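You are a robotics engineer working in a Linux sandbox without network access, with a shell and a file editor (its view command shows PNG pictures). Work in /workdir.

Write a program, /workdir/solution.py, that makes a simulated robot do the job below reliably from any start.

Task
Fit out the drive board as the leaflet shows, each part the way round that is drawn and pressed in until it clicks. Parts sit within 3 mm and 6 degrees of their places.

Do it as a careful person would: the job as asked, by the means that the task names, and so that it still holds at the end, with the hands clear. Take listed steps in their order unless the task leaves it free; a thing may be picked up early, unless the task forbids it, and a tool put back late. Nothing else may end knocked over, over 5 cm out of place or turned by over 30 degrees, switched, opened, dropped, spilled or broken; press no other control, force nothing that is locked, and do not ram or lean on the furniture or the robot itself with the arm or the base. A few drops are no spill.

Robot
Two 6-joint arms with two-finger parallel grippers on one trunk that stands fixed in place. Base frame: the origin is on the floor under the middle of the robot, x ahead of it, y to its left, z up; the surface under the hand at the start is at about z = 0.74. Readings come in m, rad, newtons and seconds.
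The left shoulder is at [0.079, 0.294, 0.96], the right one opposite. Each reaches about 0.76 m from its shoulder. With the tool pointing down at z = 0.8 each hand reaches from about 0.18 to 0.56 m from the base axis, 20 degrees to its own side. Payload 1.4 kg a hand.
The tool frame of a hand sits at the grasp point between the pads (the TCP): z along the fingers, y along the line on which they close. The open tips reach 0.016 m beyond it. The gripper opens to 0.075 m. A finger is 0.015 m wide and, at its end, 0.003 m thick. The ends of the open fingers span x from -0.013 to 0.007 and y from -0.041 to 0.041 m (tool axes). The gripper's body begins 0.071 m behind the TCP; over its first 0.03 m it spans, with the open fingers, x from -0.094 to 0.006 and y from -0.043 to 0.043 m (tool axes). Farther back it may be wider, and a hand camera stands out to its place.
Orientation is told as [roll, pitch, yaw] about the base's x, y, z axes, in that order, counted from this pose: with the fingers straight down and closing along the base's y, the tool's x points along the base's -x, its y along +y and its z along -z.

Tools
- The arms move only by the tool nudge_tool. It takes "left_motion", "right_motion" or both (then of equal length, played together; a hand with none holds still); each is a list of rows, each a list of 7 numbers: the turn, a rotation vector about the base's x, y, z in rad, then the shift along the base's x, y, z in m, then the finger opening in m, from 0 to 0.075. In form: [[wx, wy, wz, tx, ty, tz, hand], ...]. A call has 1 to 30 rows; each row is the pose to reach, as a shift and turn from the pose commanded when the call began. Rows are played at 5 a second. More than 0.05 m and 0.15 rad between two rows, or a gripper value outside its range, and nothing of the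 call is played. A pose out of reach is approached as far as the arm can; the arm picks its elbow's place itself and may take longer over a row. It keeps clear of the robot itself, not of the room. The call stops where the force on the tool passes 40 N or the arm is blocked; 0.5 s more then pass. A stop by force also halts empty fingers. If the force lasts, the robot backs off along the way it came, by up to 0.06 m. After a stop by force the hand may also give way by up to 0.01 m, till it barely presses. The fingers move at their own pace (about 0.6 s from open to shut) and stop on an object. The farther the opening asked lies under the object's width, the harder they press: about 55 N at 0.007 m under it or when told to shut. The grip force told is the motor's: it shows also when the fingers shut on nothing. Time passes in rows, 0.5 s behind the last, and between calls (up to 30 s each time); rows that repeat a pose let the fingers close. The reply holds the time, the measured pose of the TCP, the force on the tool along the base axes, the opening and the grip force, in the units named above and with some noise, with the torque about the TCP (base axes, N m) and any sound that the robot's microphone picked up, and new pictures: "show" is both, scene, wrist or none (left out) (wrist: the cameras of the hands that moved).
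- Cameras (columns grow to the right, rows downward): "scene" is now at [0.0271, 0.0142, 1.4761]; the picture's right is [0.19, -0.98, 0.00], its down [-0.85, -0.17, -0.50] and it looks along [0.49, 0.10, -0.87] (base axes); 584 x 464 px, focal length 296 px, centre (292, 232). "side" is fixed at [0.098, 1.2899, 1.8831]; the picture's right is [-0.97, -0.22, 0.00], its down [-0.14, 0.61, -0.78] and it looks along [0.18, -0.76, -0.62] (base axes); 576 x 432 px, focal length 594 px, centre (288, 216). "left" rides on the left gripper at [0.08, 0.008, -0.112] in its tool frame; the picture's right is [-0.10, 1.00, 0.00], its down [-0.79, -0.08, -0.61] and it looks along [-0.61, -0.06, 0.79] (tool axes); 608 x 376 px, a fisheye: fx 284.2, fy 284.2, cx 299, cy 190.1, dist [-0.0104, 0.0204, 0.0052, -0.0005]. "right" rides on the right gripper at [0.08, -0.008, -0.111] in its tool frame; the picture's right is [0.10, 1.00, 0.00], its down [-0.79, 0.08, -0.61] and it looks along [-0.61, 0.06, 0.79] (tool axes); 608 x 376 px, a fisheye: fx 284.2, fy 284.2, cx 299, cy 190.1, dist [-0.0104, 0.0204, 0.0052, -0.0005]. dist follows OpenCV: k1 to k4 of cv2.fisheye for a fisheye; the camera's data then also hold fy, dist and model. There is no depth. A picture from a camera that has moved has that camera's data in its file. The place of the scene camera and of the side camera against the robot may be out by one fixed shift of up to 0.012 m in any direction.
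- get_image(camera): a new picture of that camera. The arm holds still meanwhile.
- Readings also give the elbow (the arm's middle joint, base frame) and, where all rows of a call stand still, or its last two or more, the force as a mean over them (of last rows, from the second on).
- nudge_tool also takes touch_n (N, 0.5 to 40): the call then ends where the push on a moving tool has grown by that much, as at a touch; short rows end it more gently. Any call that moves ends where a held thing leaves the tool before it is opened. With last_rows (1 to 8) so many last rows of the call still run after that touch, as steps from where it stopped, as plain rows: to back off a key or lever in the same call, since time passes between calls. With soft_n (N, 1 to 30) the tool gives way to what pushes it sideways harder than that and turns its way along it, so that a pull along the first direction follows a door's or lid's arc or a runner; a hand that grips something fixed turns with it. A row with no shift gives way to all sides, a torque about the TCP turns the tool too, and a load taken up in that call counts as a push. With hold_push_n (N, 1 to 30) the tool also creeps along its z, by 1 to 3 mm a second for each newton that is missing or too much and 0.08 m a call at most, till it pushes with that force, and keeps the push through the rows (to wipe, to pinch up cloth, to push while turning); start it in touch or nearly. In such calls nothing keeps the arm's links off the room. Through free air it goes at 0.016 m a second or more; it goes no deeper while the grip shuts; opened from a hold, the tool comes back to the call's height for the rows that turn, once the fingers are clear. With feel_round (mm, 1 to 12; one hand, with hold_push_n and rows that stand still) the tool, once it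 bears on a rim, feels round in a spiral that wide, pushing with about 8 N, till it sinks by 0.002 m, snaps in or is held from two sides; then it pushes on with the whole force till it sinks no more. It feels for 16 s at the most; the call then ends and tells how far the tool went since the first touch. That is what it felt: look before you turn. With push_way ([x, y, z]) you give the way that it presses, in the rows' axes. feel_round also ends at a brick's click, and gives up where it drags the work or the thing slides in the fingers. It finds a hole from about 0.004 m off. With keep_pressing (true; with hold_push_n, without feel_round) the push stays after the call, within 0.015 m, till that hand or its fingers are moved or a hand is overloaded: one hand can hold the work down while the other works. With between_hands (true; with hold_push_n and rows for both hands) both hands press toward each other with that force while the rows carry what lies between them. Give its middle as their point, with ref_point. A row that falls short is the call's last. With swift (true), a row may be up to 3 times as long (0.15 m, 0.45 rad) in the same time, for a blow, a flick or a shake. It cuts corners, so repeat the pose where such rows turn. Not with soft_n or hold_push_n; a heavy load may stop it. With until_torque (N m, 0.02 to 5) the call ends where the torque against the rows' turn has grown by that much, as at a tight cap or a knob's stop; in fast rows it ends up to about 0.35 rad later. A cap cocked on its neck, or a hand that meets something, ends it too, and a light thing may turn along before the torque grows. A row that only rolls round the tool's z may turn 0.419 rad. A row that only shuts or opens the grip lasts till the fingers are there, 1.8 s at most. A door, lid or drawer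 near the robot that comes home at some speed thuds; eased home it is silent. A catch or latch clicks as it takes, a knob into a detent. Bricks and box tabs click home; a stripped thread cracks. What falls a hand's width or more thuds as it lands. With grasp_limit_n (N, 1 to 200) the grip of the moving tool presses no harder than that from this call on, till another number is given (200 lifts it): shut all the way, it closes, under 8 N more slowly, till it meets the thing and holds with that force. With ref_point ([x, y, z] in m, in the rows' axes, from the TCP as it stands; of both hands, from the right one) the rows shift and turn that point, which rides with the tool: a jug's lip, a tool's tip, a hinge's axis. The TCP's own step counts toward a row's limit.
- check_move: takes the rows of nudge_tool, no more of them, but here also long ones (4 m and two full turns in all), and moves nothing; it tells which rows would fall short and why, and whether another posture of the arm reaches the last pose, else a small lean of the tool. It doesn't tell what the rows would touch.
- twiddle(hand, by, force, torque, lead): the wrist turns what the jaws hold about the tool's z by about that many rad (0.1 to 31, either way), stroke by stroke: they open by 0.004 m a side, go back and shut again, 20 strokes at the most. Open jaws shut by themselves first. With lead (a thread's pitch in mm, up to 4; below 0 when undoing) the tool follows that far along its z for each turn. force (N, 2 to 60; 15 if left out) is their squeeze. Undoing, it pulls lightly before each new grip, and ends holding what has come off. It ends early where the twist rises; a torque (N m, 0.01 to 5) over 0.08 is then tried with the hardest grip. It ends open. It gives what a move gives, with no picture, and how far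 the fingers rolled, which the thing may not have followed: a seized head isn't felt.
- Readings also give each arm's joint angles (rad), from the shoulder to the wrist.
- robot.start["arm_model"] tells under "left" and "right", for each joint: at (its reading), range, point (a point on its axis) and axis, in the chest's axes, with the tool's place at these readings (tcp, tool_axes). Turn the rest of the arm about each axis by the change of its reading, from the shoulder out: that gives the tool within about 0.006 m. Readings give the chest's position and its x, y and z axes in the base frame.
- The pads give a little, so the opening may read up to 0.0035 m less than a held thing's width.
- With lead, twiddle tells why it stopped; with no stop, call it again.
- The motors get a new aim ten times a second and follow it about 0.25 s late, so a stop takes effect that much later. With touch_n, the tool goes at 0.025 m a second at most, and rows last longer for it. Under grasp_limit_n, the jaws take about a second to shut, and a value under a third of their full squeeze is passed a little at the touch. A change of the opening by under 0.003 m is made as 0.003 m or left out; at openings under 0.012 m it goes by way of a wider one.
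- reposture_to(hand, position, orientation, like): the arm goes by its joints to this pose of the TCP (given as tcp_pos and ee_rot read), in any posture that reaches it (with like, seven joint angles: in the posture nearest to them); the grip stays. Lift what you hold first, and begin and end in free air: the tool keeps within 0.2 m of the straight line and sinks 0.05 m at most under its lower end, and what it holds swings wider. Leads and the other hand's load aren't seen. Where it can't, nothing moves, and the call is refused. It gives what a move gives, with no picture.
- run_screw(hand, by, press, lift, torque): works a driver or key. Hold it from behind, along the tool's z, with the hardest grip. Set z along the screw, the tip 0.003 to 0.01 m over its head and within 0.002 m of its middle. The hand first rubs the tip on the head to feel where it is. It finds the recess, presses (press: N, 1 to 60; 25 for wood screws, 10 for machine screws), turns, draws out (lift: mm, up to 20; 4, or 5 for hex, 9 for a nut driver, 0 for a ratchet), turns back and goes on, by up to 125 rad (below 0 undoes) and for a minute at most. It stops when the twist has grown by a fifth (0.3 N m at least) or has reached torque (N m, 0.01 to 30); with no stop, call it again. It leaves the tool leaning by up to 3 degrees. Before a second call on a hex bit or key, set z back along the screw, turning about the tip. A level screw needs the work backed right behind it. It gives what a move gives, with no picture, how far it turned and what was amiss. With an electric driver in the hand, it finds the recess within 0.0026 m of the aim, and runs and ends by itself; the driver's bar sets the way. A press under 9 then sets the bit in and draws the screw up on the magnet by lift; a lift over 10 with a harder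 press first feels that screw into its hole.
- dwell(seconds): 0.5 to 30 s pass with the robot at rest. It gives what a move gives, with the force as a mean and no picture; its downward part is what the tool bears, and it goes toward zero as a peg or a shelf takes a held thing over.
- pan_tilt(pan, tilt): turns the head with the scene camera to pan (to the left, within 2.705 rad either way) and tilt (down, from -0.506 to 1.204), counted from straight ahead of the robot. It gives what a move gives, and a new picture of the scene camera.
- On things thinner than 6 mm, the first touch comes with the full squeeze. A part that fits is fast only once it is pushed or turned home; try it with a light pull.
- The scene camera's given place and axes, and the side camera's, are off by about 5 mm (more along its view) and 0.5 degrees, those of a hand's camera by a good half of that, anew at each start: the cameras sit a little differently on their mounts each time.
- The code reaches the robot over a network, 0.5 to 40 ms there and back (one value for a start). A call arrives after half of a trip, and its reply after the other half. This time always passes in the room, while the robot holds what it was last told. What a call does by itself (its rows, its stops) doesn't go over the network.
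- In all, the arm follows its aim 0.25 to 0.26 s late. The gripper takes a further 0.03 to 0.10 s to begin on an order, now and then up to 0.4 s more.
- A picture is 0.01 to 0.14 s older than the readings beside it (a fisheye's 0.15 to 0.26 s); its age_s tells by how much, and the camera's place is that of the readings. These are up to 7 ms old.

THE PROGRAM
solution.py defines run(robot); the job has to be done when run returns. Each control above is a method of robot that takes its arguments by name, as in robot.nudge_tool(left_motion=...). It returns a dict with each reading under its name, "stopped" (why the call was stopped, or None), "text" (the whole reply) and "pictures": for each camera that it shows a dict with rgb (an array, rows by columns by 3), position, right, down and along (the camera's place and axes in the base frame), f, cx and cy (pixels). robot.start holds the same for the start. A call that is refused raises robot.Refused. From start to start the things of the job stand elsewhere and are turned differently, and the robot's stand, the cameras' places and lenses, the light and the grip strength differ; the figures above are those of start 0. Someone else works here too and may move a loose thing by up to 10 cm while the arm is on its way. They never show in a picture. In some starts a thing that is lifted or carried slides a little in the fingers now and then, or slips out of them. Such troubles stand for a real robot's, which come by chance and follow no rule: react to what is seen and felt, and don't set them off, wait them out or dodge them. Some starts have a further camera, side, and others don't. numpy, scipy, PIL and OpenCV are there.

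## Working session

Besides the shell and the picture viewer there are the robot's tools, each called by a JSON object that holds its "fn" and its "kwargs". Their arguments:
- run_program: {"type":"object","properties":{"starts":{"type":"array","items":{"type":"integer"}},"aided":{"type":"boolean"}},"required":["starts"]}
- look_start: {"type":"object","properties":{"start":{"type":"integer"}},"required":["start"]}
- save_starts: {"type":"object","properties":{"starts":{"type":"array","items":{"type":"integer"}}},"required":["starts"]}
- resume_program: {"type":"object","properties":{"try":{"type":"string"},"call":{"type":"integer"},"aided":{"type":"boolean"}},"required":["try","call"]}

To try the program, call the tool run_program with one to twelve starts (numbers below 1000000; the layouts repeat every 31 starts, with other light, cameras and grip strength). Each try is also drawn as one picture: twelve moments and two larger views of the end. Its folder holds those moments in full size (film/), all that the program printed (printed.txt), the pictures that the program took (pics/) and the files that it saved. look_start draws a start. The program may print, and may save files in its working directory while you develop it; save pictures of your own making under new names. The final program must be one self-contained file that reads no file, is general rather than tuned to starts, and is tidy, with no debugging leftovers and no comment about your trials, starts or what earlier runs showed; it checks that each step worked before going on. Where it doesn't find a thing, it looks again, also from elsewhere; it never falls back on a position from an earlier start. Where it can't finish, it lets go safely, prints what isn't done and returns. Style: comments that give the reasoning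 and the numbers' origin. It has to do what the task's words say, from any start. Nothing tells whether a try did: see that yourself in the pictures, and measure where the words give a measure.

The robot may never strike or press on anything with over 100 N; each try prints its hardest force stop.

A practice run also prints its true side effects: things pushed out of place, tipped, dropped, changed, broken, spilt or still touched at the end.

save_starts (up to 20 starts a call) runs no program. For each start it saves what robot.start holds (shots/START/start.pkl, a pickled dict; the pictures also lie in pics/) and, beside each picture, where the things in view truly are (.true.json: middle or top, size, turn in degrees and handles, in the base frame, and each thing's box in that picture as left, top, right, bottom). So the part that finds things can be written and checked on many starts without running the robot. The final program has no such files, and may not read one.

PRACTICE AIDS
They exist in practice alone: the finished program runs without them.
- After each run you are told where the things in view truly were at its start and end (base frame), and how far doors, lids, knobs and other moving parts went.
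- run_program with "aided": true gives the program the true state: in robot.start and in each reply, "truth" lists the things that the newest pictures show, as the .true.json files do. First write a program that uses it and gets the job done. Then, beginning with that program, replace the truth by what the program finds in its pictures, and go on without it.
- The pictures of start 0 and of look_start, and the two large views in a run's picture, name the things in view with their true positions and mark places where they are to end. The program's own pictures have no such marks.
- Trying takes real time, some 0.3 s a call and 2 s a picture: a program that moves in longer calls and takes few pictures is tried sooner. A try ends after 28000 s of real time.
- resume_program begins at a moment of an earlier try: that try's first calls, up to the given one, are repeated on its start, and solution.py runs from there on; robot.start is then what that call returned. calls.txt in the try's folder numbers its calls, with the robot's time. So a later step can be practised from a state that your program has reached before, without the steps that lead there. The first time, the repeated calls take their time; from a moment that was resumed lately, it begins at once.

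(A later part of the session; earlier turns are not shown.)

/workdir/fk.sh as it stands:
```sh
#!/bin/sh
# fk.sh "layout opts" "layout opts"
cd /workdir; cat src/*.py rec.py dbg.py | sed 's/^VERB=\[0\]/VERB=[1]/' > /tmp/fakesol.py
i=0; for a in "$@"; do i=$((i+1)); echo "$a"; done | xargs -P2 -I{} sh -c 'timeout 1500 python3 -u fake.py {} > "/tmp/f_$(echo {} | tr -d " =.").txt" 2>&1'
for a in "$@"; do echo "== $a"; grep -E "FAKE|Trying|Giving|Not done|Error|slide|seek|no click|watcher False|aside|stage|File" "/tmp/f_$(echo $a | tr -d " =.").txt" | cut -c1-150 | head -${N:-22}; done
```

```bash
cd /workdir && cat src/a_geometry.py src/b_shapes.py src/c_models.py
```

```text
import functools
import itertools
import re

import cv2
import numpy as np
from scipy.ndimage import median_filter, minimum_filter
from scipy.spatial import ConvexHull
from scipy.spatial.distance import cdist
from scipy.spatial.transform import Rotation

MM = 0.001
DEG = np.pi / 180
EX, EY, EZ = np.eye(3)
HALF_TURN = np.diag([-1.0, -1.0, 1.0, 1.0])
QUARTER_TURN = np.array([(0, -1.0, 0, 0), (1, 0, 0, 0), (0, 0, 1, 0), (0, 0, 0, 1)])

# ---------------------------------------------------------------- geometry


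def turn(vector):
    return cv2.Rodrigues(np.asarray(vector, float))[0]


def turn_vector(R):
    return Rotation.from_matrix(R[:3, :3]).as_rotvec()


def pose(R=None, p=(0, 0, 0)):
    T = np.eye(4)
    if R is not None:
        T[:3, :3] = R
    T[:3, 3] = p
    return T


def poses(R, p):
    """A flat stack of poses from stacks of axes and of places that broadcast against each other."""
    T = np.zeros((*np.broadcast_shapes(R.shape[:-2], p.shape[:-1]), 4, 4))
    T[..., :3, :3], T[..., :3, 3], T[..., 3, 3] = R, p, 1
    return T.reshape(-1, 4, 4)


def inverse(T):
    return pose(T[:3, :3].T, -T[:3, :3].T @ T[:3, 3])


def carry(T, points):
    return np.asarray(points, float) @ T[:3, :3].T + T[:3, 3]


def carry_all(stack, points):
    stack = np.float32(stack)
    return np.float32(points) @ stack[:, :3, :3].transpose(0, 2, 1) + stack[:, None, :3, 3]


def turned(T, vector, about):
    """T turned about a point of the outer frame."""
    return pose(turn(vector), about) @ shifted(T, -about)


def shifted(T, by):
    return pose(T[:3, :3], T[:3, 3] + by)


def twisted(T, twist):
    """T turned by twist[:3] about its own origin and shifted by twist[3:], both in the outer frame."""
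    return pose(turn(twist[:3]) @ T[:3, :3], T[:3, 3] + twist[3:])


def twist_between(A, B):
    return np.r_[turn_vector(B[:3, :3] @ A[:3, :3].T), B[:3, 3] - A[:3, 3]]


def gap(A, B):
    """Distance (m) and angle (rad) between two poses."""
    twist = twist_between(A, B)
    return np.linalg.norm(twist[3:]), np.linalg.norm(twist[:3])


def are_alike(stack, R, degrees):
    """Which of a stack of axes are turned from R by less than an angle."""
    return (stack[:, :3, :3] * R[:3, :3]).sum((1, 2)) > 1 + 2 * np.cos(degrees * DEG)


def unit(v):
    return v / (np.linalg.norm(v, axis=-1, keepdims=True) + 1e-12)


# ---------------------------------------------------------------- shapes made of convex solids

# Typical colours (RGB) of each material on upright faces and on top, in pictures that are balanced on the bench mat.
COLOURS = dict(
    mat=((90, 110, 100), (132, 157, 144)), pcb=((31, 60, 42), (52, 106, 72)), black=((16, 18, 16), (31, 31, 31)),
    grey=((22, 25, 22), (62, 63, 62)), steel=((86, 92, 87), (155, 158, 152)), white=((88, 92, 80), (200, 197, 190)),
    red=((88, 35, 31), (144, 55, 53)), purple=((41, 30, 60), (81, 60, 116)), yellow=((98, 82, 24), (220, 195, 50)),
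    green=((30, 75, 41), (64, 165, 90)), blue=((27, 50, 86), (72, 120, 200)), orange=((90, 46, 22), (219, 112, 57)),
    gold=((82, 68, 28), (145, 120, 47)), navy=((29, 38, 56), (43, 55, 82)), pink=((94, 57, 59), (185, 131, 140)),
    socket=((18, 55, 25), (70, 140, 88)), finger=((44, 45, 44), (52, 53, 52)), wire=((60, 25, 22), (108, 55, 46)),
    blade=((70, 75, 71), (135, 139, 134)))
MATERIALS = list(COLOURS)
# A face is a material on an upright side (even numbers) or on top (odd ones).
PALETTE = np.array(list(COLOURS.values()), float).reshape(-1, 3)
MAT_SHADE, MAT_FACE, PCB_FACE = 0, 1, 3


def looks_of(material):
    """A material's side and top as usual, and in two rarer looks: tops glare in the lamp, and metal mirrors what is near."""
    side, top = np.array(COLOURS[material], float)
    if material == "blade":
        return [side, 0.35 * side, 0.9 * PALETTE[MAT_FACE]], [top, 0.35 * top, top + 85]
    if material in ("steel", "gold"):
        return [side, (side + COLOURS["mat"][1]) / 2, 0.9 * PALETTE[MAT_FACE]], [top, top + 50, (250, 250, 245)]
    glare = 0 if material in ("mat", "finger") else 35
    return [side] * 3, [top, top + glare, top + 2.3 * glare]


LOOKS = np.array([looks_of(material) for material in MATERIALS]).reshape(-1, 3, 3)
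LOOK_ODDS = np.float32([1, 0.7, 0.5])


class Solid:
    """The convex hull of some points (mm), with its face planes and its sharp edges (m)."""

    def __init__(self, points, material, edges=True):
        self.points = np.asarray(points, float) * MM
        self.material = MATERIALS.index(material)
        equations = ConvexHull(self.points).equations
        self.planes = equations[np.unique(equations.round(5) + 0.0, axis=0, return_index=True)[1]]
        self.centre = self.points.mean(0)
        self.radius = np.linalg.norm(self.points - self.centre, axis=1).max()
        on = np.abs(self.points @ self.planes[:, :3].T + self.planes[:, 3]) < 1e-7
        pairs = itertools.combinations(range(len(self.points)), 2)
        self.edges = [(i, j) for i, j in pairs if edges and (on[i] & on[j]).sum() >= 2]


def box(xs, ys, zs, material, edges=True):
    """A box from its ranges in mm; a single number stands for that width about zero."""
    spans = [(-s / 2, s / 2) if np.isscalar(s) else s for s in (xs, ys, zs)]
    return Solid(list(itertools.product(*spans)), material, edges)


def about(middle, width):
    return middle - width / 2, middle + width / 2


class Shape:
    """A rigid set of solids, with points spread along their edges for fitting to pictures."""

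    def __init__(self, solids, spacing=1.5):
        self.solids = solids
        self.corners = np.vstack([s.points for s in solids])
        self.centres = np.array([s.centre for s in solids])
        self.radii = np.array([s.radius for s in solids])
        rows = [np.zeros((0, 7))]
        for k, s in enumerate(solids):
            for i, j in s.edges:
                a, b = s.points[i], s.points[j]
                n = int(min(np.linalg.norm(b - a) / (spacing * MM), 60))
                f = (np.arange(n)[:, None] + 1) / (n + 1)
                rows.append(np.c_[a + f * (b - a), np.tile(unit(b - a), (n, 1)), np.full(n, k)])
        rows = np.vstack(rows)
        self.edge_points, self.edge_ways, self.edge_solid = rows[:, :3], rows[:, 3:6], rows[:, 6].astype(int)


def cast(scene, origin, rays):
    """First hits of unit rays on a list of (shape, pose): depth, thing, solid, material and face normal."""
    n = len(rays)
    depth, normal = np.full(n, np.inf), np.zeros((n, 3))
    thing, solid, material = np.full((3, n), -1)
    for number, (shape, T) in enumerate(scene):
        o, d = (origin - T[:3, 3]) @ T[:3, :3], rays @ T[:3, :3]
        to = shape.centres - o
        reach = np.sqrt(np.maximum((to ** 2).sum(1) - shape.radii ** 2, 0))
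        near = to @ d.T >= np.where(reach > 0, reach, -np.inf)[:, None]
        for k in np.flatnonzero(near.any(1)):
            s, idx = shape.solids[k], np.flatnonzero(near[k])
            rate = s.planes[:, :3] @ d[idx].T + 1e-15
            t = -(s.planes[:, :3] @ o + s.planes[:, 3])[:, None] / rate
            enter = np.where(rate < 0, t, -np.inf)
            first = enter.max(0)
            hit = (first < np.where(rate > 0, t, np.inf).min(0)) & (first > 0) & (first < depth[idx])
            idx = idx[hit]
            depth[idx], thing[idx], solid[idx], material[idx] = first[hit], number, k, s.material
            normal[idx] = s.planes[enter[:, hit].argmax(0), :3] @ T[:3, :3].T
    return depth, thing, solid, material, normal


# ---------------------------------------------------------------- the things of the job
# All sizes are in mm and were measured on close pictures. The board's frame has its origin in the middle of the
# circuit board's top, x to the back, y to the left. A part's frame lies under its pins, turned as the leaflet draws it.

BENCH = 0.74
BOARD_HEIGHT = 28 * MM


def finger_solids(side, rings):
    """A finger with its pad in the plane y = 0, from rings of (z, thickness, front x, back x) in the tool's frame."""
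    corners = [[(x, side * y, z) for x in (front, back) for y in (0, thick)] for z, thick, front, back in rings]
    return [Solid(a + b, "finger") for a, b in zip(corners, corners[1:])]


# The fingers as the hand's own camera sees their outline.
SEEN_RINGS = [(16, 1.8, 6.5, -6.9), (-12, 6.8, 6.5, -27.3), (-50, 22.7, 6.5, -49.9)]
SEEN_FINGERS = {side: Shape(finger_solids(side, SEEN_RINGS)
                            + [box((-94, 6.5), sorted((0, 25 * side)), (-100, -50.01), "finger", edges=False)])
                for side in (1, -1)}
SEEN_PALM = Shape([box((-94, 6.5), 86, (-100, -62), "finger", edges=False)])


def seen_hand(T, opening):
    return [(SEEN_FINGERS[side], T @ pose(p=EY * side * opening / 2)) for side in (1, -1)] + [(SEEN_PALM, T)]


def both_fingers(opening):
    return Shape([Solid(s.points / MM + EY * side * opening / 2 / MM, "finger", bool(s.edges))
                  for side in (1, -1) for s in SEEN_FINGERS[side].solids] + SEEN_PALM.solids)


def resting_poses(shape, weight_centre):
    """The poses in which a shape lies still on a level top, with the angle (rad) that it takes to tip each over."""
    hull, rests = ConvexHull(shape.corners), []
    for plane in hull.equations[np.unique(hull.equations.round(4) + 0.0, axis=0, return_index=True)[1]]:
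        R = Rotation.align_vectors([-EZ], [plane[:3]])[0].as_matrix()
        points = (shape.corners - weight_centre) @ R.T
        height = -points[:, 2].min()
        foot = points[points[:, 2] < 1e-6 - height, :2]
        tip = np.arctan2(-ConvexHull(foot, qhull_options="QJ").equations[:, 2].max(), height)
        if tip > 7 * DEG:
            rests.append((pose(R, EZ * height - R @ weight_centre), tip))
    return rests


class Kind:
    """A kind of thing: its shape, the colour that gives it away, and how it may be held.

    A grip is a block of the part, the axis (0: x, 1: y, 2: z) along which the jaws close on it, and its cost for
    plugging in: best are jaws that close across the slot, for they centre the part where it matters. A grip
    without that cost is over the pins, and only good for moving the part on the bench.
    """

    def __init__(self, name, colour, solids, weight_centre=(0, 0, 0), grips=(), either_way=False):
        self.name, self.colour, self.shape = name, colour, Shape(solids, 1.0 if grips else 2.0)
        self.grips, self.either_way = grips, either_way
        self.middle = (self.shape.corners.min(0) + self.shape.corners.max(0)) / 2
        self.radius = np.linalg.norm(self.shape.corners - self.middle, axis=1).max()
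        self.weight_centre = np.array(weight_centre) * MM
        self.rests = resting_poses(self.shape, self.weight_centre) if grips else [(np.eye(4), 1.0)]
        # A part that is the same either way round looks alike on opposite sides.
        self.distinct_rests = [(T, tip) for T, tip in self.rests if not either_way or T[2, :2].sum() > -0.1]


def driver(colour, length, sink_material, height):
    sink, plate = box(20, 20, (10.6, height), sink_material), box(length, 30, (9, 10.6), colour)
    pins = length / 2 - 6
    solids = [sink, plate, box(about(length / 2 - 3.5, 4.3), 22.4, (10.6, 10.65), "white"),
              box(about(pins, 4.9), 24, (0, 9), "black"), box(about(-pins, 4.9), 16, (0, 9), "black")]
    return Kind(colour + " driver", colour, solids, (0, 0, height / 2), [(sink, 0, 0.2), (sink, 1, 0)])


def fuse(colour):
    solids = [box(29, 8.8, (12, 30.3), colour), box(30, 10, (30.3, 34), colour)]
    solids += [box(about(x, 7.5), 1, (0, 12), "blade") for x in (-8.15, 8.15)]
    body = box(30, 10, (12, 34), colour)
    grips = [(body, 0, 2), (body, 1, 0), (box(22, 10, (0, 34), colour), 2, None)]
    return Kind(colour + " fuse", colour, solids, (0, 0, 22), grips, True)


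def relay():
    body = box(28, 28, (11, 36), "grey")
    solids = [box(27.2, 27.2, (11.3, 35.8), "grey"), box(22.2, 6.2, (35.8, 35.85), "steel")]  # its edges are rounded
    solids += [box(about(x, 6.1), about(y, 0.8), (0, 11), "gold") for x in (-8.2, 8.2) for y in (-8.6, 8.6)]
    return Kind("relay", "grey", solids, (0, 0, 22), [(body, 0, 0.8), (body, 1, 0), (box(22, 18, (0, 36), "grey"), 2, None)], True)


def jumper():
    body = box(22, 14, (9.4, 26.2), "orange")
    solids = [body, box(16.2, 8, (0, 9.4), "orange"), box(14, 3, (26.2, 34), "wire", edges=False)]
    return Kind("loop jumper", "orange", solids, (0, 0, 16), [(body, 0, 0.8), (body, 1, 0)], True)


def card():
    cover = box((-8, -0.8), 44, (24, 54), "steel")
    solids = [cover, box(1.6, 80, (8, 56), "navy"), box((0.8, 3.8), 44, (24, 54), "black"),
              box(1.6, about(-6, 57), (0, 8), "gold")]
    return Kind("processor card", "navy", solids, (-2, 0, 35), [(cover, 1, 0), (box((-8, 3.8), 44, (24, 54), "steel"), 0, 0)])


CARD, RELAY, JUMPER = card(), relay(), jumper()
RED, PURPLE = driver("red", 40, "black", 30.6), driver("purple", 34, "steel", 25.6)
BLUE, GREEN, YELLOW = fuse("blue"), fuse("green"), fuse("yellow")

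STAND = Kind("card stand", "pink", [box(44, 84, (0, 5), "pink"), box(12, about(-6.4, 66), (5, 16), "pink")])
IN_STAND = pose(p=EZ * 8 * MM)
HOLDER = Kind("fuse holder", "pink", [box(184, 48, (0, 5), "pink"), box(about(69, 16), 26, (5, 15), "pink")]
              + [box(about(x, 16), 36, (5, 20), "pink") for x in (-69, -23, 23)])
TRAY = Kind("scrap tray", "red", [box(144, 94, (0, 3), "red", edges=False)]
            + [box(150, about(y, 3), (0, 28), "red") for y in (-48.5, 48.5)]
            + [box(about(x, 3), 94, (0, 28), "red") for x in (-73.5, 73.5)], either_way=True)


class Seat:
    """A place on the board: the kind that goes there, its pose when home, and how deep the socket is."""

    def __init__(self, name, kind, x, y, z, mouth):
        self.name, self.kind, self.T, self.depth = name, kind, pose(p=np.array([x, y, z]) * MM), (mouth - z) * MM


# The leaflet's steps 2 to 7. Within a step, the places farthest from the side that the hand comes from are first.
STEPS = [
    [Seat("CPU", CARD, 74.1, 0, 1.5, 9.5)],
    [Seat(f"axis {3 - k}", RED, 18, 20 + 40 * k, 0, 5.3) for k in range(3)],
    [Seat(f"axis {4 + k}", PURPLE, 18, -20 - 40 * k, 0, 5.3) for k in range(3)],
    [Seat("fuse", kind, -55, y, 1.7, 13.7) for kind, y in ((BLUE, 48), (GREEN, 76), (YELLOW, 104))],
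    [Seat("brake", RELAY, -55, -2, 1.65, 12.65), Seat("power", RELAY, -55, -50, 1.65, 12.65)],
    [Seat("stop loop", JUMPER, -55, -100, 0.3, 9.7)],
]
SEATS = [seat for step in STEPS for seat in step]


def board_shape():
    solids = [box(184, 250, (-1.6, 0), "pcb"), box(191.4, 257.4, (-28, -2.7), "steel"),
              box(about(74.1, 9.1), about(-6.07, 62.1), (0, 9.5), "white"),
              box(about(77, 12), (-117, -73), (0, 15), "black", edges=False)]
    for x, side in itertools.product((-70, 70), (1, -1)):
        solids += [box(about(x, 22), about(138 * side, 20), (-28, -25), "steel", edges=False),
                   box(about(x, 10), about(140 * side, 10), (-25, -19), "steel", edges=False)]
    for seat in SEATS:
        x, y = seat.T[:2, 3] / MM
        if seat.kind in (RED, PURPLE):
            pins = 14 if seat.kind is RED else 11
            solids += [box(about(x + a, 9.3), about(y, w), (0, 5.3), "black") for a, w in ((pins, 28.35), (-pins, 20.35))]
        elif seat.kind is RELAY:
            solids += [box(about(x, 31.8), about(y, 31.8), (0, 12.65), "grey")]
        elif seat.kind is JUMPER:
            solids += [box(about(x, 20.8), about(y, 13), (0, 9.7), "socket"), box(about(x, 17), about(y, 9), (1, 9.75), "black")]
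        elif seat.kind is not CARD:
            solids += [box(about(x, 33.7), about(y, 12.85), (0, 13.7), "grey"),
                       box(about(-81, 10.2), about(y, 20.4), (-1, 0.05), seat.kind.colour)]
    return Shape(solids, 2.0)


BOARD = board_shape()
```

```bash
cd /workdir && cat src/d_vision.py; (timeout 1400 ./fk.sh "25" > /tmp/smoke.txt 2>&1 &) 
```

```text
# ---------------------------------------------------------------- pictures and fitting


def tone(rgb):
    """Log colour as (lightness, red-green, blue-green). Lightness counts less, since shade changes it."""
    c = np.log(np.maximum(rgb, 0) + 14.0)
    return np.stack([0.2 * c.sum(-1), c[..., 0] - c[..., 1], c[..., 2] - c[..., 1]], -1)


class View:
    """One picture with its lens and the camera's pose in the world."""

    def __init__(self, picture, T=None, gain=None):
        self.raw = np.asarray(picture["rgb"], np.float32)
        self.reliable_gain, self.gain = gain is not None, np.ones(3) if gain is None else gain
        self.rgb = self.raw * np.float32(self.gain)
        self.f = np.array([picture["f"], picture.get("fy", picture["f"])])
        self.c = np.array([picture["cx"], picture["cy"]]) - 0.5
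        self.k = picture.get("dist")
        self.told = pose(np.c_[picture["right"], picture["down"], picture["along"]], picture["position"])
        self.told[:3, :3] = Rotation.from_matrix(self.told[:3, :3]).as_matrix()
        self.T = self.told if T is None else T
        self.hand = []  # the gripper's own shapes, in the camera's frame

    def bend(self, angle):
        a, k = angle ** 2, self.k
        return angle * (1 + a * (k[0] + a * (k[1] + a * (k[2] + a * k[3]))))

    def pixels(self, points):
        """Pixels of points that are given in the camera's frame."""
        if self.k is None:
            return self.c + self.f * points[..., :2] / np.maximum(points[..., 2:], 1e-6)
        r = np.hypot(points[..., :1], points[..., 1:2]) + 1e-12
        return self.c + self.f * points[..., :2] / r * self.bend(np.arctan2(r, points[..., 2:]))

    def project(self, points):
        return self.pixels((np.asarray(points, float) - self.T[:3, 3]) @ self.T[:3, :3])

    def rays(self, uv):
        xy = (np.reshape(uv, (-1, 2)) - self.c) / self.f
        if self.k is None:
            return unit(np.c_[xy, np.ones(len(xy))]) @ self.T[:3, :3].T
        r = np.linalg.norm(xy, axis=1, keepdims=True) + 1e-12
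        table = np.linspace(0, 1.5, 600)
        angle = np.interp(r, self.bend(table), table)
        return np.c_[xy / r * np.sin(angle), np.cos(angle)] @ self.T[:3, :3].T

    def on_plane(self, uv, z):
        d = self.rays(uv)
        return self.T[:3, 3] + d * ((z - self.T[2, 3]) / np.minimum(d[:, 2:], -1e-3))

    def shows(self, uv, margin=3):
        """Whether pixels lie in the picture and, for a fisheye, in its lit circle (1.03 focal lengths)."""
        size = np.array(self.rgb.shape[1::-1])
        inside = ((uv > margin) & (uv < size - 1 - margin)).all(-1)
        return inside if self.k is None else inside & (np.linalg.norm(uv - self.c, axis=-1) < 1.03 * self.f[0] - margin)

    def sample(self, uv, image=None):
        flat = np.float32(uv).reshape(-1, 2)
        count = len(flat)
        flat = np.vstack([flat, np.zeros((256 - count % 256, 2), np.float32)]).reshape(-1, 256, 2)
        out = cv2.remap(self.rgb if image is None else image, flat, None, cv2.INTER_CUBIC)
        return out.reshape(flat.shape[0] * 256, -1)[:count].reshape(*np.shape(uv)[:-1], -1)

    def with_hand(self, scene):
        return list(scene) + [(shape, self.T @ T) for shape, T in self.hand]


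def painted(material, normal):
    """Expected colours of faces in each of their looks, between those of a side and those of a top."""
    up = np.clip(normal[..., 2:, None], 0, 1)
    return LOOKS[2 * material] * (1 - up) + LOOKS[2 * material + 1] * up


class Edges:
    """Where a shape's visible edges may lie in a picture: a few candidates on the normal of each edge point."""

    def __init__(self, view, shape, T, others, reach):
        self.view = view
        points, ways = carry(T, shape.edge_points), shape.edge_ways @ T[:3, :3].T
        uv = view.project(points)
        along = view.project(points + 0.2 * MM * ways) - uv
        keep = np.flatnonzero(view.shows(uv, 4) & (np.linalg.norm(along, axis=1) > 0.03))
        uv, across = uv[keep], unit(along[keep])[:, ::-1] * [1, -1]
        # Rays to both sides tell what an edge parts. Edges with another within 1.6 px blur into it and are left out.
        probes = uv[:, None] + across[:, None] * np.array([-1.6, -0.15, 0.15, 1.6])[:, None]
        hits = cast(view.with_hand([(shape, T)] + list(others)), view.T[:3, 3], view.rays(probes))
        depth, thing, solid, material, normal = (h.reshape(len(keep), 4, *h.shape[1:]) for h in hits)
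        alike = (material[:, 1:] == material[:, :-1]) & (np.abs(np.diff(normal, axis=1)).sum(-1) < 0.3)
        distance = np.linalg.norm(points[keep] - view.T[:3, 3], axis=1)[:, None]
        own = (thing == 0) & (solid == shape.edge_solid[keep, None]) & (np.abs(depth - distance) < 0.012 * distance)
        hidden = (depth[:, 1:3] < 0.988 * distance).any(1)
        good = alike[:, 0] & alike[:, 2] & ~alike[:, 1] & own[:, 1:3].any(1) & ~hidden
        self.index = keep[good]
        self.points, self.uv, self.across = shape.edge_points[self.index], uv[good], across[good]
        material, normal = material[good, 1:3], normal[good, 1:3]
        self.sharp = material[:, 0] != material[:, 1]  # a crease between faces of one colour may not show at all
        self.offset, self.worth = self.search(material, tone(painted(material, normal)), reach)

    def search(self, material, expected, reach, most=3):
        if not len(self.uv):
            return np.zeros((2, 0, most))
        s = np.arange(-reach - 2, reach + 2.1, 0.5)
        line = self.uv[:, None] + self.across[:, None] * s[:, None]
        side = self.across[:, None, ::-1] * [0.8, -0.8]
        profile = self.view.sample(np.stack([line - side, line, line + side])).mean(0)
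        step = np.linalg.norm(profile[:, 5:-3] - profile[:, 3:-5], axis=-1)
        low = np.linalg.norm(profile[:, 4:-4] - profile[:, 2:-6], axis=-1)
        high = np.linalg.norm(profile[:, 6:-2] - profile[:, 4:-4], axis=-1)
        peak = (step >= low) & (step > high)
        offset = s[4:-4] + 0.25 * (low - high) / np.minimum(low + high - 2 * step, -1e-6) * peak
        # An edge counts by its contrast and by how much more each side looks like its own face than the other side does.
        sides = tone(np.stack([profile[:, 1:-7], profile[:, 7:-1]]))
        misses = sides[:, None, None] - np.float32(expected).transpose(1, 2, 0, 3)[None, :, :, :, None]
        miss = (np.sqrt(np.einsum("...k,...k", misses, misses)) + 0.2 * (1 - LOOK_ODDS)[:, None, None]).min(2)
        known = (material >= 0).T[:, :, None]
        better = (known[0] * (miss[1, 0] - miss[0, 0]) + known[1] * (miss[0, 1] - miss[1, 1])) / known.sum(0)
        worst = np.maximum(known[0] * miss[0, 0], known[1] * miss[1, 1])
        order = np.where(self.sharp[:, None], 1 / (1 + np.exp(-np.clip(better / 0.05, -20, 20))), 0.4)
        worth = peak * step ** 2 / (step ** 2 + 14 ** 2) * order / (1 + (worst / 0.6) ** 4)
        best = np.argsort(-worth / (1 + (offset / (reach + 1)) ** 2), axis=1)[:, :most]
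        return np.take_along_axis(offset, best, 1), np.take_along_axis(worth, best, 1)

    def travel(self, T):
        """How far (px) the edge points have moved along their normals with the shape at pose T."""
        return ((self.view.project(carry(T, self.points)) - self.uv) * self.across).sum(1)

    def match(self, T, spread):
        """For each edge point the way (px) to its likeliest candidate, and that candidate's weight."""
        miss = self.offset - self.travel(T)[:, None]
        weight = self.worth / (1 + (miss / spread) ** 2) ** 2
        best = weight.argmax(1)[:, None]
        return np.take_along_axis(miss, best, 1)[:, 0], np.take_along_axis(weight, best, 1)[:, 0]


class Fit:
    """A fitted pose, the share of visible edge points that found their edge, their number, and the pose's information."""

    def __init__(self, T, share, count, information):
        self.T, self.share, self.count, self.information = T, share, count, information


def stiffness(turns, shifts, R=np.eye(3)):
    """Information matrix of a pose that is known to these deviations (degrees, mm) along the axes of R."""
    frame = np.kron(np.eye(2), R[:3, :3])
    deviation = np.r_[np.broadcast_to(turns, 3) * DEG, np.broadcast_to(shifts, 3) * MM]
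    return frame @ np.diag(deviation ** -2.0) @ frame.T


def fit_edges(views, shape, T, prior, others=(), reaches=(6, 3), anchor=None):
    """Move a shape till its edges lie on those in the pictures; the prior holds it toward the anchor."""
    anchor = T if anchor is None else anchor
    for reach in reaches:
        found = [Edges(view, shape, T, others, reach) for view in views]
        slopes = [np.stack([e.travel(twisted(T, 1e-4 * d)) for d in np.eye(6)], 1) / 1e-4 for e in found]
        J = np.vstack(slopes)
        for spread in np.geomspace(reach, 0.7, 8):
            miss, weight = np.hstack([e.match(T, spread) for e in found])
            # Neighbouring points share their errors, so each is taken as good to about a pixel only.
            information = J.T @ (J * weight[:, None])
            step = np.linalg.solve(information + prior, J.T @ (weight * miss) + prior @ twist_between(T, anchor))
            T = twisted(T, step)
    weight = np.hstack([e.match(T, 1.0)[1] for e in found])
    sharp = np.hstack([e.sharp for e in found])
    return Fit(T, weight[sharp].sum() / max(sharp.sum(), 8), int(sharp.sum()), information)


def usual_colour(colours):
    """The commonest colour among samples, by a mean shift from their median."""
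    tones = tone(colours)
    middle = np.median(tones, 0)
    for width in (0.25, 0.18, 0.12, 0.09, 0.07, 0.07):
        weight = np.exp(-0.5 * (((tones - middle) / [2, 1, 1] / width) ** 2).sum(1)) + 1e-12
        middle = weight @ tones / weight.sum()
    return weight @ colours / weight.sum()


def tone_scale(face, colour):
    """The matrix that turns a miss in tone from a face's colour into deviations.

    Gloss and the camera's saturation change a colour's strength by a quarter, its hue much less. Dark faces are noisy,
    and light differs most on metal and on sides. The mat is the colour that pictures are balanced on.
    """
    _, a, b = tone(colour)
    strength, noise = np.hypot(a, b), 2.5 / (colour.mean() + 14)
    light = 0.2 if MATERIALS[face // 2] in ("steel", "gold", "black", "finger") or face % 2 == 0 else 0.16
    spread = (light, 0.06, 0.04) if face <= MAT_FACE else (light, 0.035 + noise + 0.27 * strength, 0.035 + noise + 0.08 * strength)
    c, s = unit(np.array([a + 1e-6, b]))
    return np.array([[1, 0, 0], [0, c, s], [0, -s, c]]) / np.array(spread)[:, None]


LOOK_TONES = np.float32(tone(LOOKS))
LOOK_SCALES = np.float32([[tone_scale(face, colour) for colour in looks] for face, looks in enumerate(LOOKS)])


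def likeness(tones, face):
    """How much (0 to 1) some tones look like a face."""
    misses = [(tones - usual) @ scale.T for usual, scale in zip(LOOK_TONES[face], LOOK_SCALES[face])]
    return np.maximum.reduce([odds * np.exp(-0.5 * np.einsum("...k,...k", m, m)) for odds, m in zip(LOOK_ODDS, misses)])


def ordinariness(tones, faces):
    """How much pixels look like the mat, lit or in shade, or like whatever else is known to be there."""
    result = np.maximum(likeness(tones, MAT_FACE), likeness(tones, MAT_SHADE))
    for face in np.unique(faces[faces > MAT_FACE]):
        where = faces == face
        result[where] = np.maximum(result[where], likeness(tones[where], face))
    return result


def faces_of(hits):
    return np.where(hits[3] >= 0, 2 * hits[3] + (hits[4][:, 2] > 0.5), -1)


class Patch:
    """A square piece of a picture round a point, for laying drawings of a shape over it at every shift up to a reach."""

    def __init__(self, view, point, radius, reach, others=(), size=22):
        self.view, self.point = view, point
        distance = np.linalg.norm(point - view.T[:3, 3])
        per_metre = view.f[0] / distance * (1.15 if view.k is not None else 1.35)
        self.stride = max(1.0, radius * per_metre / size)
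        inner, self.play = (int(r * per_metre / self.stride) + 1 for r in (radius, reach))
        steps = np.arange(-inner - self.play, inner + self.play + 1) * self.stride
        self.centre = view.project(point)
        uv = self.centre + np.stack(np.meshgrid(steps, steps), -1)
        self.tones = tone(view.sample(uv, cv2.GaussianBlur(view.rgb, (0, 0), 0.3 * self.stride)))
        self.rays = view.rays(uv[self.play:-self.play, self.play:-self.play])
        self.side = 2 * inner + 1
        hits = cast(view.with_hand(others), view.T[:3, 3], view.rays(uv))
        behind = faces_of(hits).reshape(uv.shape[:2])
        self.open = view.shows(uv, 1) & (hits[0].reshape(uv.shape[:2]) > distance - 0.3 * radius)
        self.without, self.evidence = ordinariness(self.tones, behind), {}

    def best(self, shape, T):
        """The best shift for a shape at a pose: the evidence for it there (log odds times pixels), and its pixel."""
        faces = faces_of(cast([(shape, T)], self.view.T[:3, 3], self.rays)).reshape(self.side, self.side)
        total = np.zeros((2 * self.play + 1,) * 2, np.float32)
        for face in np.unique(faces[faces >= 0]):
            if face not in self.evidence:
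                odds = (likeness(self.tones, face) + 0.04) / (self.without + 0.1)
                self.evidence[face] = np.float32(np.log(odds) * self.open)
            total += cv2.matchTemplate(self.evidence[face], np.float32(faces == face), cv2.TM_CCORR)
        _, score, _, at = cv2.minMaxLoc(total)
        return score / max((faces >= 0).sum(), 1), score * self.stride ** 2, self.centre + (np.array(at) - self.play) * self.stride

    def slide(self, shape, T):
        """As best, but with the pose slid level to where it fits."""
        mean, score, pixel = self.best(shape, T)
        return mean, score, shifted(T, self.view.on_plane(pixel, self.point[2])[0] - self.point)

    def preference(self, shape, A, B):
        """How much better pose A explains the colours than pose B, where both cover the picture."""
        inner = np.s_[self.play:-self.play, self.play:-self.play]
        hits = [cast([(shape, T)], self.view.T[:3, 3], self.rays) for T in (A, B)]
        misses = [((tone(painted(h[3], h[4])[:, 0]) - self.tones[inner].reshape(-1, 3)) ** 2).sum(1) for h in hits]
        both = (hits[0][3] >= 0) & (hits[1][3] >= 0) & self.open[inner].ravel()
        return (misses[1] - misses[0])[both].sum() * self.stride ** 2
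```

```bash
cd /workdir && cat src/e_arm.py
```

```text
# ---------------------------------------------------------------- the arms
# Lengths and joint ranges are those of robot.start["arm_model"]. Joints are counted here as: swing of the arm's
# plane, shoulder, elbow, wrist pitch, wrist yaw and roll.

SIDES = dict(left=1, right=-1)
DOWN = np.diag([-1.0, 1.0, -1.0])
UPPER_ARM, FOREARM, FOREARM_BEND = 0.264, np.hypot(0.245, 0.06), np.arctan2(0.06, 0.245)
LINKS = np.array([(0, 0, 0), (0.02, 0, 0), (0, 0, UPPER_ARM), (0.245, 0, 0.06), (0, 0, -0.074), (0, 0, 0)])
AXES = np.array([EZ, EY, EY, EY, EX, EZ])
ZEROS = np.array([0, 0, np.pi / 2, np.pi / 2, 0, 0])
WRIST_TO_TOOL = pose(DOWN, (-0.044, 0, -0.1663))
LOWEST = np.array([-2.58, -1.535, FOREARM_BEND, -1.535, -1.535, -2.059])
HIGHEST = np.array([2.58, 2.059, 3.054, 1.535, 1.535, 2.059])
# Rough masses (kg) and their places in each link. They only give the pattern of the sag, whose size is fitted.
MASSES = np.array([0, 1.24, 0.85, 0.46, 0.35, 0.6])
MASS_PLACES = np.array([(0, 0, 0), (0, 0, 0.13), (0.12, 0, 0.055), (0.02, 0, -0.05), (0, 0, -0.03), (0, 0, -0.085)])
# Torque per angle (N m / rad) by which a joint is held off its aim, from the readings while pressing on the board.
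JOINT_STIFFNESS = np.array([370, 370, 370, 12, 12, 12])
# With the elbow straighter than this (rad), millimetres of reach are big turns of the joints, and the arm bounces.
LEAST_BEND, SWINGING_BEND = 0.14, 0.42
WIDEST = 0.075


def shoulder(side):
    return np.array([0.06, 0.3 * side, 0.96])


def aimed(heading, lean):
    """The tool's axes with the fingers leaning from straight down toward the heading, camera underneath."""
    return turn(EZ * heading) @ turn(-EY * lean) @ DOWN


def attitudes(headings, leans, rolls=(0,)):
    """The same for all pairings of some angles (degrees), and rolled about the fingers."""
    return np.array([aimed(h * DEG, a * DEG) @ turn(EZ * r * DEG) for h, a, r in itertools.product(headings, leans, rolls)])


def outward(side, point):
    """The turn that points the base's x from a shoulder toward a point."""
    x, y, _ = point - shoulder(side)
    return turn(EZ * np.arctan2(y, x))


def link_frames(side, q):
    frames = [pose(p=shoulder(side))]
    for link, axis, angle in zip(LINKS, AXES, q - ZEROS):
        frames.append(frames[-1] @ pose(turn(axis * angle), link))
    return np.array(frames[1:] + [frames[-1] @ WRIST_TO_TOOL])


def joints_for(side, T):
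    """Joint angles for a tool pose or a stack of them. Beyond its reach the elbow comes out straight."""
    wrist = T @ inverse(WRIST_TO_TOOL)
    x, y, z = np.moveaxis(wrist[..., :3, 3] - shoulder(side), -1, 0)
    swing = np.arctan2(y, x)
    c, s = np.cos(swing)[..., None], np.sin(swing)[..., None]
    out, across = c * wrist[..., 0, :] + s * wrist[..., 1, :], c * wrist[..., 1, :] - s * wrist[..., 0, :]
    pitch = np.arctan2(out[..., 2], wrist[..., 2, 2])
    r, z = np.hypot(x, y) - 0.02 + 0.074 * np.sin(pitch), z + 0.074 * np.cos(pitch)
    bend = np.arccos(np.clip((r * r + z * z - UPPER_ARM ** 2 - FOREARM ** 2) / (2 * UPPER_ARM * FOREARM), -1, 1))
    lift = np.arctan2(r, z) - np.arctan2(FOREARM * np.sin(bend), UPPER_ARM + FOREARM * np.cos(bend))
    elbow = bend + FOREARM_BEND
    return np.stack([swing, lift, elbow, pitch + np.pi - lift - elbow,
                     np.arcsin(np.clip(-across[..., 2], -1, 1)), np.arctan2(across[..., 0], across[..., 1])], -1)


def slack(q, bend=0.3):
    """How far (rad) a posture is from the nearest joint stop. The elbow counts from a bend short of straight."""
    return np.minimum(q - LOWEST - [0, 0, bend, 0, 0, 0], HIGHEST - q).min(-1)


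class Errors:
    """How one arm's true tool pose differs from its readings, learnt from its camera's views of the board.

    Each joint has an offset, a sag under its load, play that the load takes up, and a scale error. The arm's foot may
    be shifted, and the tool a little shifted and turned on the wrist.
    """

    USUAL = np.r_[np.zeros(6), 0, 0.0005, 0.0005, 0.0045, 0.0125, 0, np.zeros(21)]
    SPREAD = np.r_[0.02, 0.02, 0.02, 0.04, 0.04, 0.04, 1e-6, 0.001, 0.001, 0.004, 0.006, 0.006, np.full(6, 0.003),
                   np.full(6, 0.003), 0.008, 0.008, 0.003, np.full(3, 0.005), np.full(3, 0.0007)]
    # What the model leaves unexplained, from one posture to the next.
    SCATTER = np.diag(np.r_[np.full(3, 0.15 * DEG), np.full(3, 0.5 * MM)] ** 2)

    def __init__(self, side):
        self.side, self.values, self.sights, self.pitch = side, self.USUAL.copy(), [], 0
        self.covariance = np.diag(self.SPREAD ** 2)

    def posture(self, reading):
        """The joint angles of a reading, and what each of a joint's four errors is multiplied with there."""
        q = joints_for(self.side, reading)
        frames = link_frames(self.side, q)[:6]
        places = np.array([carry(F, p) for F, p in zip(frames, MASS_PLACES)])
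        loads = np.array([np.cross(-9.81 * MASSES[j:] @ (places[j:] - F[:3, 3]), EZ) @ F[:3, :3] @ AXES[j]
                          for j, F in enumerate(frames)])
        return q, np.array([np.ones(6), loads, np.tanh(loads / 0.1), q - [0, 0.7, 1.6, 0.3, 0, 0]])

    def predict(self, q, factors):
        """The true tool pose, and its twist for a change of each value."""
        frames = link_frames(self.side, q + (self.values[:24].reshape(4, 6) * factors).sum(0))
        T = frames[6] @ pose(turn(self.values[27:30]), self.values[30:])
        axes = np.einsum("jab,jb->ja", frames[:6, :3, :3], AXES)
        by_joint = np.c_[axes, np.cross(axes, T[:3, 3] - frames[:6, :3, 3])].T
        slopes = np.hstack([by_joint * f for f in factors] + [np.eye(6)[:, 3:], np.kron(np.eye(2), T[:3, :3])])
        return shifted(T, self.values[24:27]), slopes

    def true(self, reading):
        return self.predict(*self.posture(reading))[0]

    def doubt(self, reading):
        slopes = self.predict(*self.posture(reading))[1]
        return slopes @ self.covariance @ slopes.T + self.SCATTER

    def joints_for(self, tools):
        """Roughly what the joints read at a true pose, or at a stack of them."""
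        return joints_for(self.side, pose(p=-self.values[24:27]) @ tools) - self.values[:6]

    def reading_for(self, T):
        reading = link_frames(self.side, self.joints_for(T))[6]
        for _ in range(3):
            reading = twisted(reading, twist_between(self.true(reading), T))
        return reading

    def learn(self, reading, T, covariance):
        """Take in one more measured tool pose and fit the values again; sights that don't agree count less."""
        self.sights.append((*self.posture(reading), T, np.linalg.inv(covariance + self.SCATTER)))
        for attempt in range(3):
            normal, pull = np.diag(self.SPREAD ** -2.0), (self.USUAL - self.values) / self.SPREAD ** 2
            for q, factors, seen, weight in self.sights:
                predicted, slopes = self.predict(q, factors)
                miss = twist_between(predicted, seen)
                weight = weight / (1 + (attempt > 0) * miss @ weight @ miss / 25)
                normal, pull = normal + slopes.T @ weight @ slopes, pull + slopes.T @ weight @ miss
            self.covariance = np.linalg.inv(normal)
            self.values = self.values + self.covariance @ pull
        upright = link_frames(self.side, np.array([0, 0.9, 1.1, np.pi - 2, 0, 0]))[6]
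        self.pitch = twist_between(upright, self.true(upright))[1]

    def slack(self, q, bend):
        """The slack at some joint readings, where the wrist's true angle has to stay short of its stop too.

        If the fingers truly point inward by some pitch, the wrist is farther out than it reads, by half of what a turn
        about the TCP would make it. That straightens the elbow, and the wrist has to bend the more for it.
        """
        excess = self.pitch * (1 + 0.52 / np.maximum(q[..., 2] - FOREARM_BEND, 0.25))
        return np.minimum(slack(q, bend), np.pi / 2 - q[..., 3] - excess)


class Trouble(Exception):
    """A step didn't go as planned; the caller looks again and tries anew."""


def between(A, B, step=0.04):
    """Poses from A to B in steps that a row may take."""
    twist = twist_between(A, B)
    count = int(max(np.linalg.norm(twist[3:]) / step, np.linalg.norm(twist[:3]) / (3 * step))) + 1
    return [twisted(A, twist * (k + 1) / count) for k in range(count)]


class Arm:
    """One arm. Poses that come in and go out are true ones; readings stay inside."""

    def __init__(self, robot, name):
        self.robot, self.name, self.side = robot, name, SIDES[name]
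        self.errors, self.other = Errors(self.side), None
        self.jaws, self.gain, self.clicked, self.hindered = WIDEST, None, False, False
        self.popped = None  # where the tool was when a part was heard to jump out of its socket
        self.local = np.zeros(6)  # what the newest picture adds to the learnt errors; good near this posture only
        # The thing in the jaws, the tool's pose in that thing's frame, the width held, and the planned hold's number.
        self.load = self.hold = self.width = self.meant = None
        self.take(robot.start)
        self.aim = self.reading  # the reading that the present command would lead to in free air
        self.mount = inverse(self.reading) @ View(robot.start["pictures"][name]).told

    def take(self, reply):
        self.reply = reply
        R = Rotation.from_euler("xyz", reply[self.name + "_ee_rot"]).as_matrix() @ DOWN
        self.reading = pose(R, reply[self.name + "_tcp_pos"])
        self.opening = reply[self.name + "_width"]

    @property
    def T(self):
        return twisted(self.errors.true(self.reading), self.local)

    @property
    def load_pose(self):
        return self.T @ inverse(self.hold)

    @property
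    def has_lost_load(self):
        return self.load is not None and self.opening < 4 * MM

    def check_load(self):
        """Jaws that have closed further but not shut hold the part in some other way, only good for setting it down."""
        if self.has_lost_load:
            raise Trouble(f"the {self.load.kind.name} has slipped out of the {self.name} hand")
        if self.load is not None and self.opening < self.width - 4 * MM:
            meant, self.meant, self.width = self.meant, None, round(self.opening + MM, 3)
            if meant is not None:
                raise Trouble(f"the {self.load.kind.name} has turned in the {self.name} hand")

    def reading_for(self, T):
        return self.errors.reading_for(twisted(T, -self.local))

    def ease(self, tools, bend=0.3):
        """The slack of the posture for each of some true poses."""
        return self.errors.slack(self.errors.joints_for(tools), bend)

    def eased(self, T, hold):
        """The pose T of what rides on the tool, tilted toward the arm by up to 4 degrees if the reach ends there."""
        tilted = (turned(T, -tilt * DEG * outward(self.side, T[:3, 3])[:, 1], T[:3, 3]) for tilt in range(5))
        return next((P for P in tilted if self.ease(P @ hold, 1.5 * LEAST_BEND) > 0), T)

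    def play(self, aims, jaws=None, **options):
        self.jaws = self.jaws if jaws is None else float(np.clip(jaws, 0, WIDEST))
        rows = [[*map(float, twist_between(self.aim, T)), self.jaws] for T in aims]
        reply = self.robot.nudge_tool(**{self.name + "_motion": rows}, **options)
        if "pop" in str(reply.get("heard")):
            self.popped = self.T[:3, 3]
        self.take(reply)
        self.other.take(reply)
        self.clicked |= "snap" in str(reply.get("heard"))
        # A row that the arm can't reach ends the call, and only the reply's text tells so.
        short = re.search(r"out of reach.*?row (\d+)", reply["text"])
        self.hindered |= bool(short)
        self.aim = self.reading if reply["stopped"] else [self.aim, *aims][int(short[1]) - 1 if short else -1]

    def wait(self, rows=1, jaws=None, **options):
        self.play([self.aim] * rows, jaws, **options)

    def follow(self, readings, jaws=None):
        """Go through poses in free air. Counting the rows from the last reading takes out the arm's droop."""
        while len(readings):
            self.aim = self.reading
            readings = between(self.aim, readings[0], 0.045) + readings[1:]
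            angles = np.array([gap(self.aim, T)[1] for T in readings[:30]])
            count = (np.cumsum(angles > 1.6) == 0).sum()
            self.play(readings[:count], jaws)
            self.check_load()
            distance, angle = gap(self.reading, readings[count - 1])
            if self.reply["stopped"] or distance > 0.025 or angle > 0.12:
                raise Trouble(f"the {self.name} arm fell short of its way")
            readings = readings[count:]

    def go(self, T, step, within=0.01):
        """A straight move in free air. Corrections go 0.7 of the way only, as joints that break loose overshoot."""
        target = self.reading_for(T)
        here, there = (self.errors.slack(joints_for(self.side, P), LEAST_BEND) for P in (self.reading, target))
        if there < min(here, 0) - 0.005:
            raise Trouble(f"the {self.name} arm can't reach so far")
        self.follow(between(self.reading, target, step))
        for _ in range(3):
            distance, angle = gap(self.reading, target)
            if distance > within or angle > 12 * within:
                self.follow([twisted(self.reading, 0.7 * twist_between(self.reading, target))])

    def back_off(self, way, step=0.015):
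        """A straight move out of a contact, where the arm may lag behind its command."""
        self.play(between(self.aim, shifted(self.reading, way), step))

    def bearing(self, reading, point, force):
        """The aim at which the arm, held at that reading, pushes straight down through a point of the tool's frame.

        The wrist is thirty times softer than the big joints, so an aim straight below would wind it up and tilt the
        part. Each joint is instead aimed ahead by its share of the load.
        """
        q = joints_for(self.side, reading)
        frames = link_frames(self.side, q)[:6]
        levers = np.cross(np.einsum("jab,jb->ja", frames[:, :3, :3], AXES), carry(reading, point) - frames[:, :3, 3])
        return link_frames(self.side, q - force * levers[:, 2] / JOINT_STIFFNESS)[6]

    def press(self, home, point, forces, rocks):
        """Push toward a pose, harder step by step and then rocking by some turns, till something clicks; then ease off."""
        home, force = self.reading_for(home), 0
        for most, rock in [(most, np.zeros(3)) for most in forces] + [(forces[-1], rock) for rock in rocks]:
            here = shifted(home, EZ * (self.reading[2, 3] - 2 * MM - home[2, 3]))
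            here = turned(here, rock, carry(here, point))
            ramp = [self.bearing(here, point, f) for f in np.arange(most, force - 1, -3)[::-1]]
            self.play(between(self.aim, ramp[0], 0.01) + ramp[1:] + ramp[-1:] * 2)
            force = most
            if self.clicked or self.hindered or self.reply["stopped"]:
                break
        rest = home if self.clicked else shifted(home, EZ * max(self.reading[2, 3] + 3 * MM - home[2, 3], 0))
        self.play(between(self.aim, rest, 0.015))

    def picture(self):
        """A view from the hand's camera. One row of rest first, as the picture is 0.26 s older than the readings."""
        self.wait(show="wrist")
        self.check_load()
        view = View(self.reply["pictures"][self.name], gain=self.gain)
        view.reading, view.opening = self.reading, self.opening
        self.place(view)
        return view

    def place(self, view):
        view.T = twisted(self.errors.true(view.reading), self.local) @ self.mount
        view.hand = seen_hand(inverse(self.mount), view.opening)

    def fit_mount(self, views):
        """The camera sits a few millimetres off its given place. Its own open fingers show where."""
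        for view in views:
            view.T, view.hand = self.mount, []
        fingers = both_fingers(views[0].opening)
        self.mount = inverse(fit_edges(views, fingers, np.eye(4), stiffness(0.05, 3), (), (12, 6, 3)).T) @ self.mount
```

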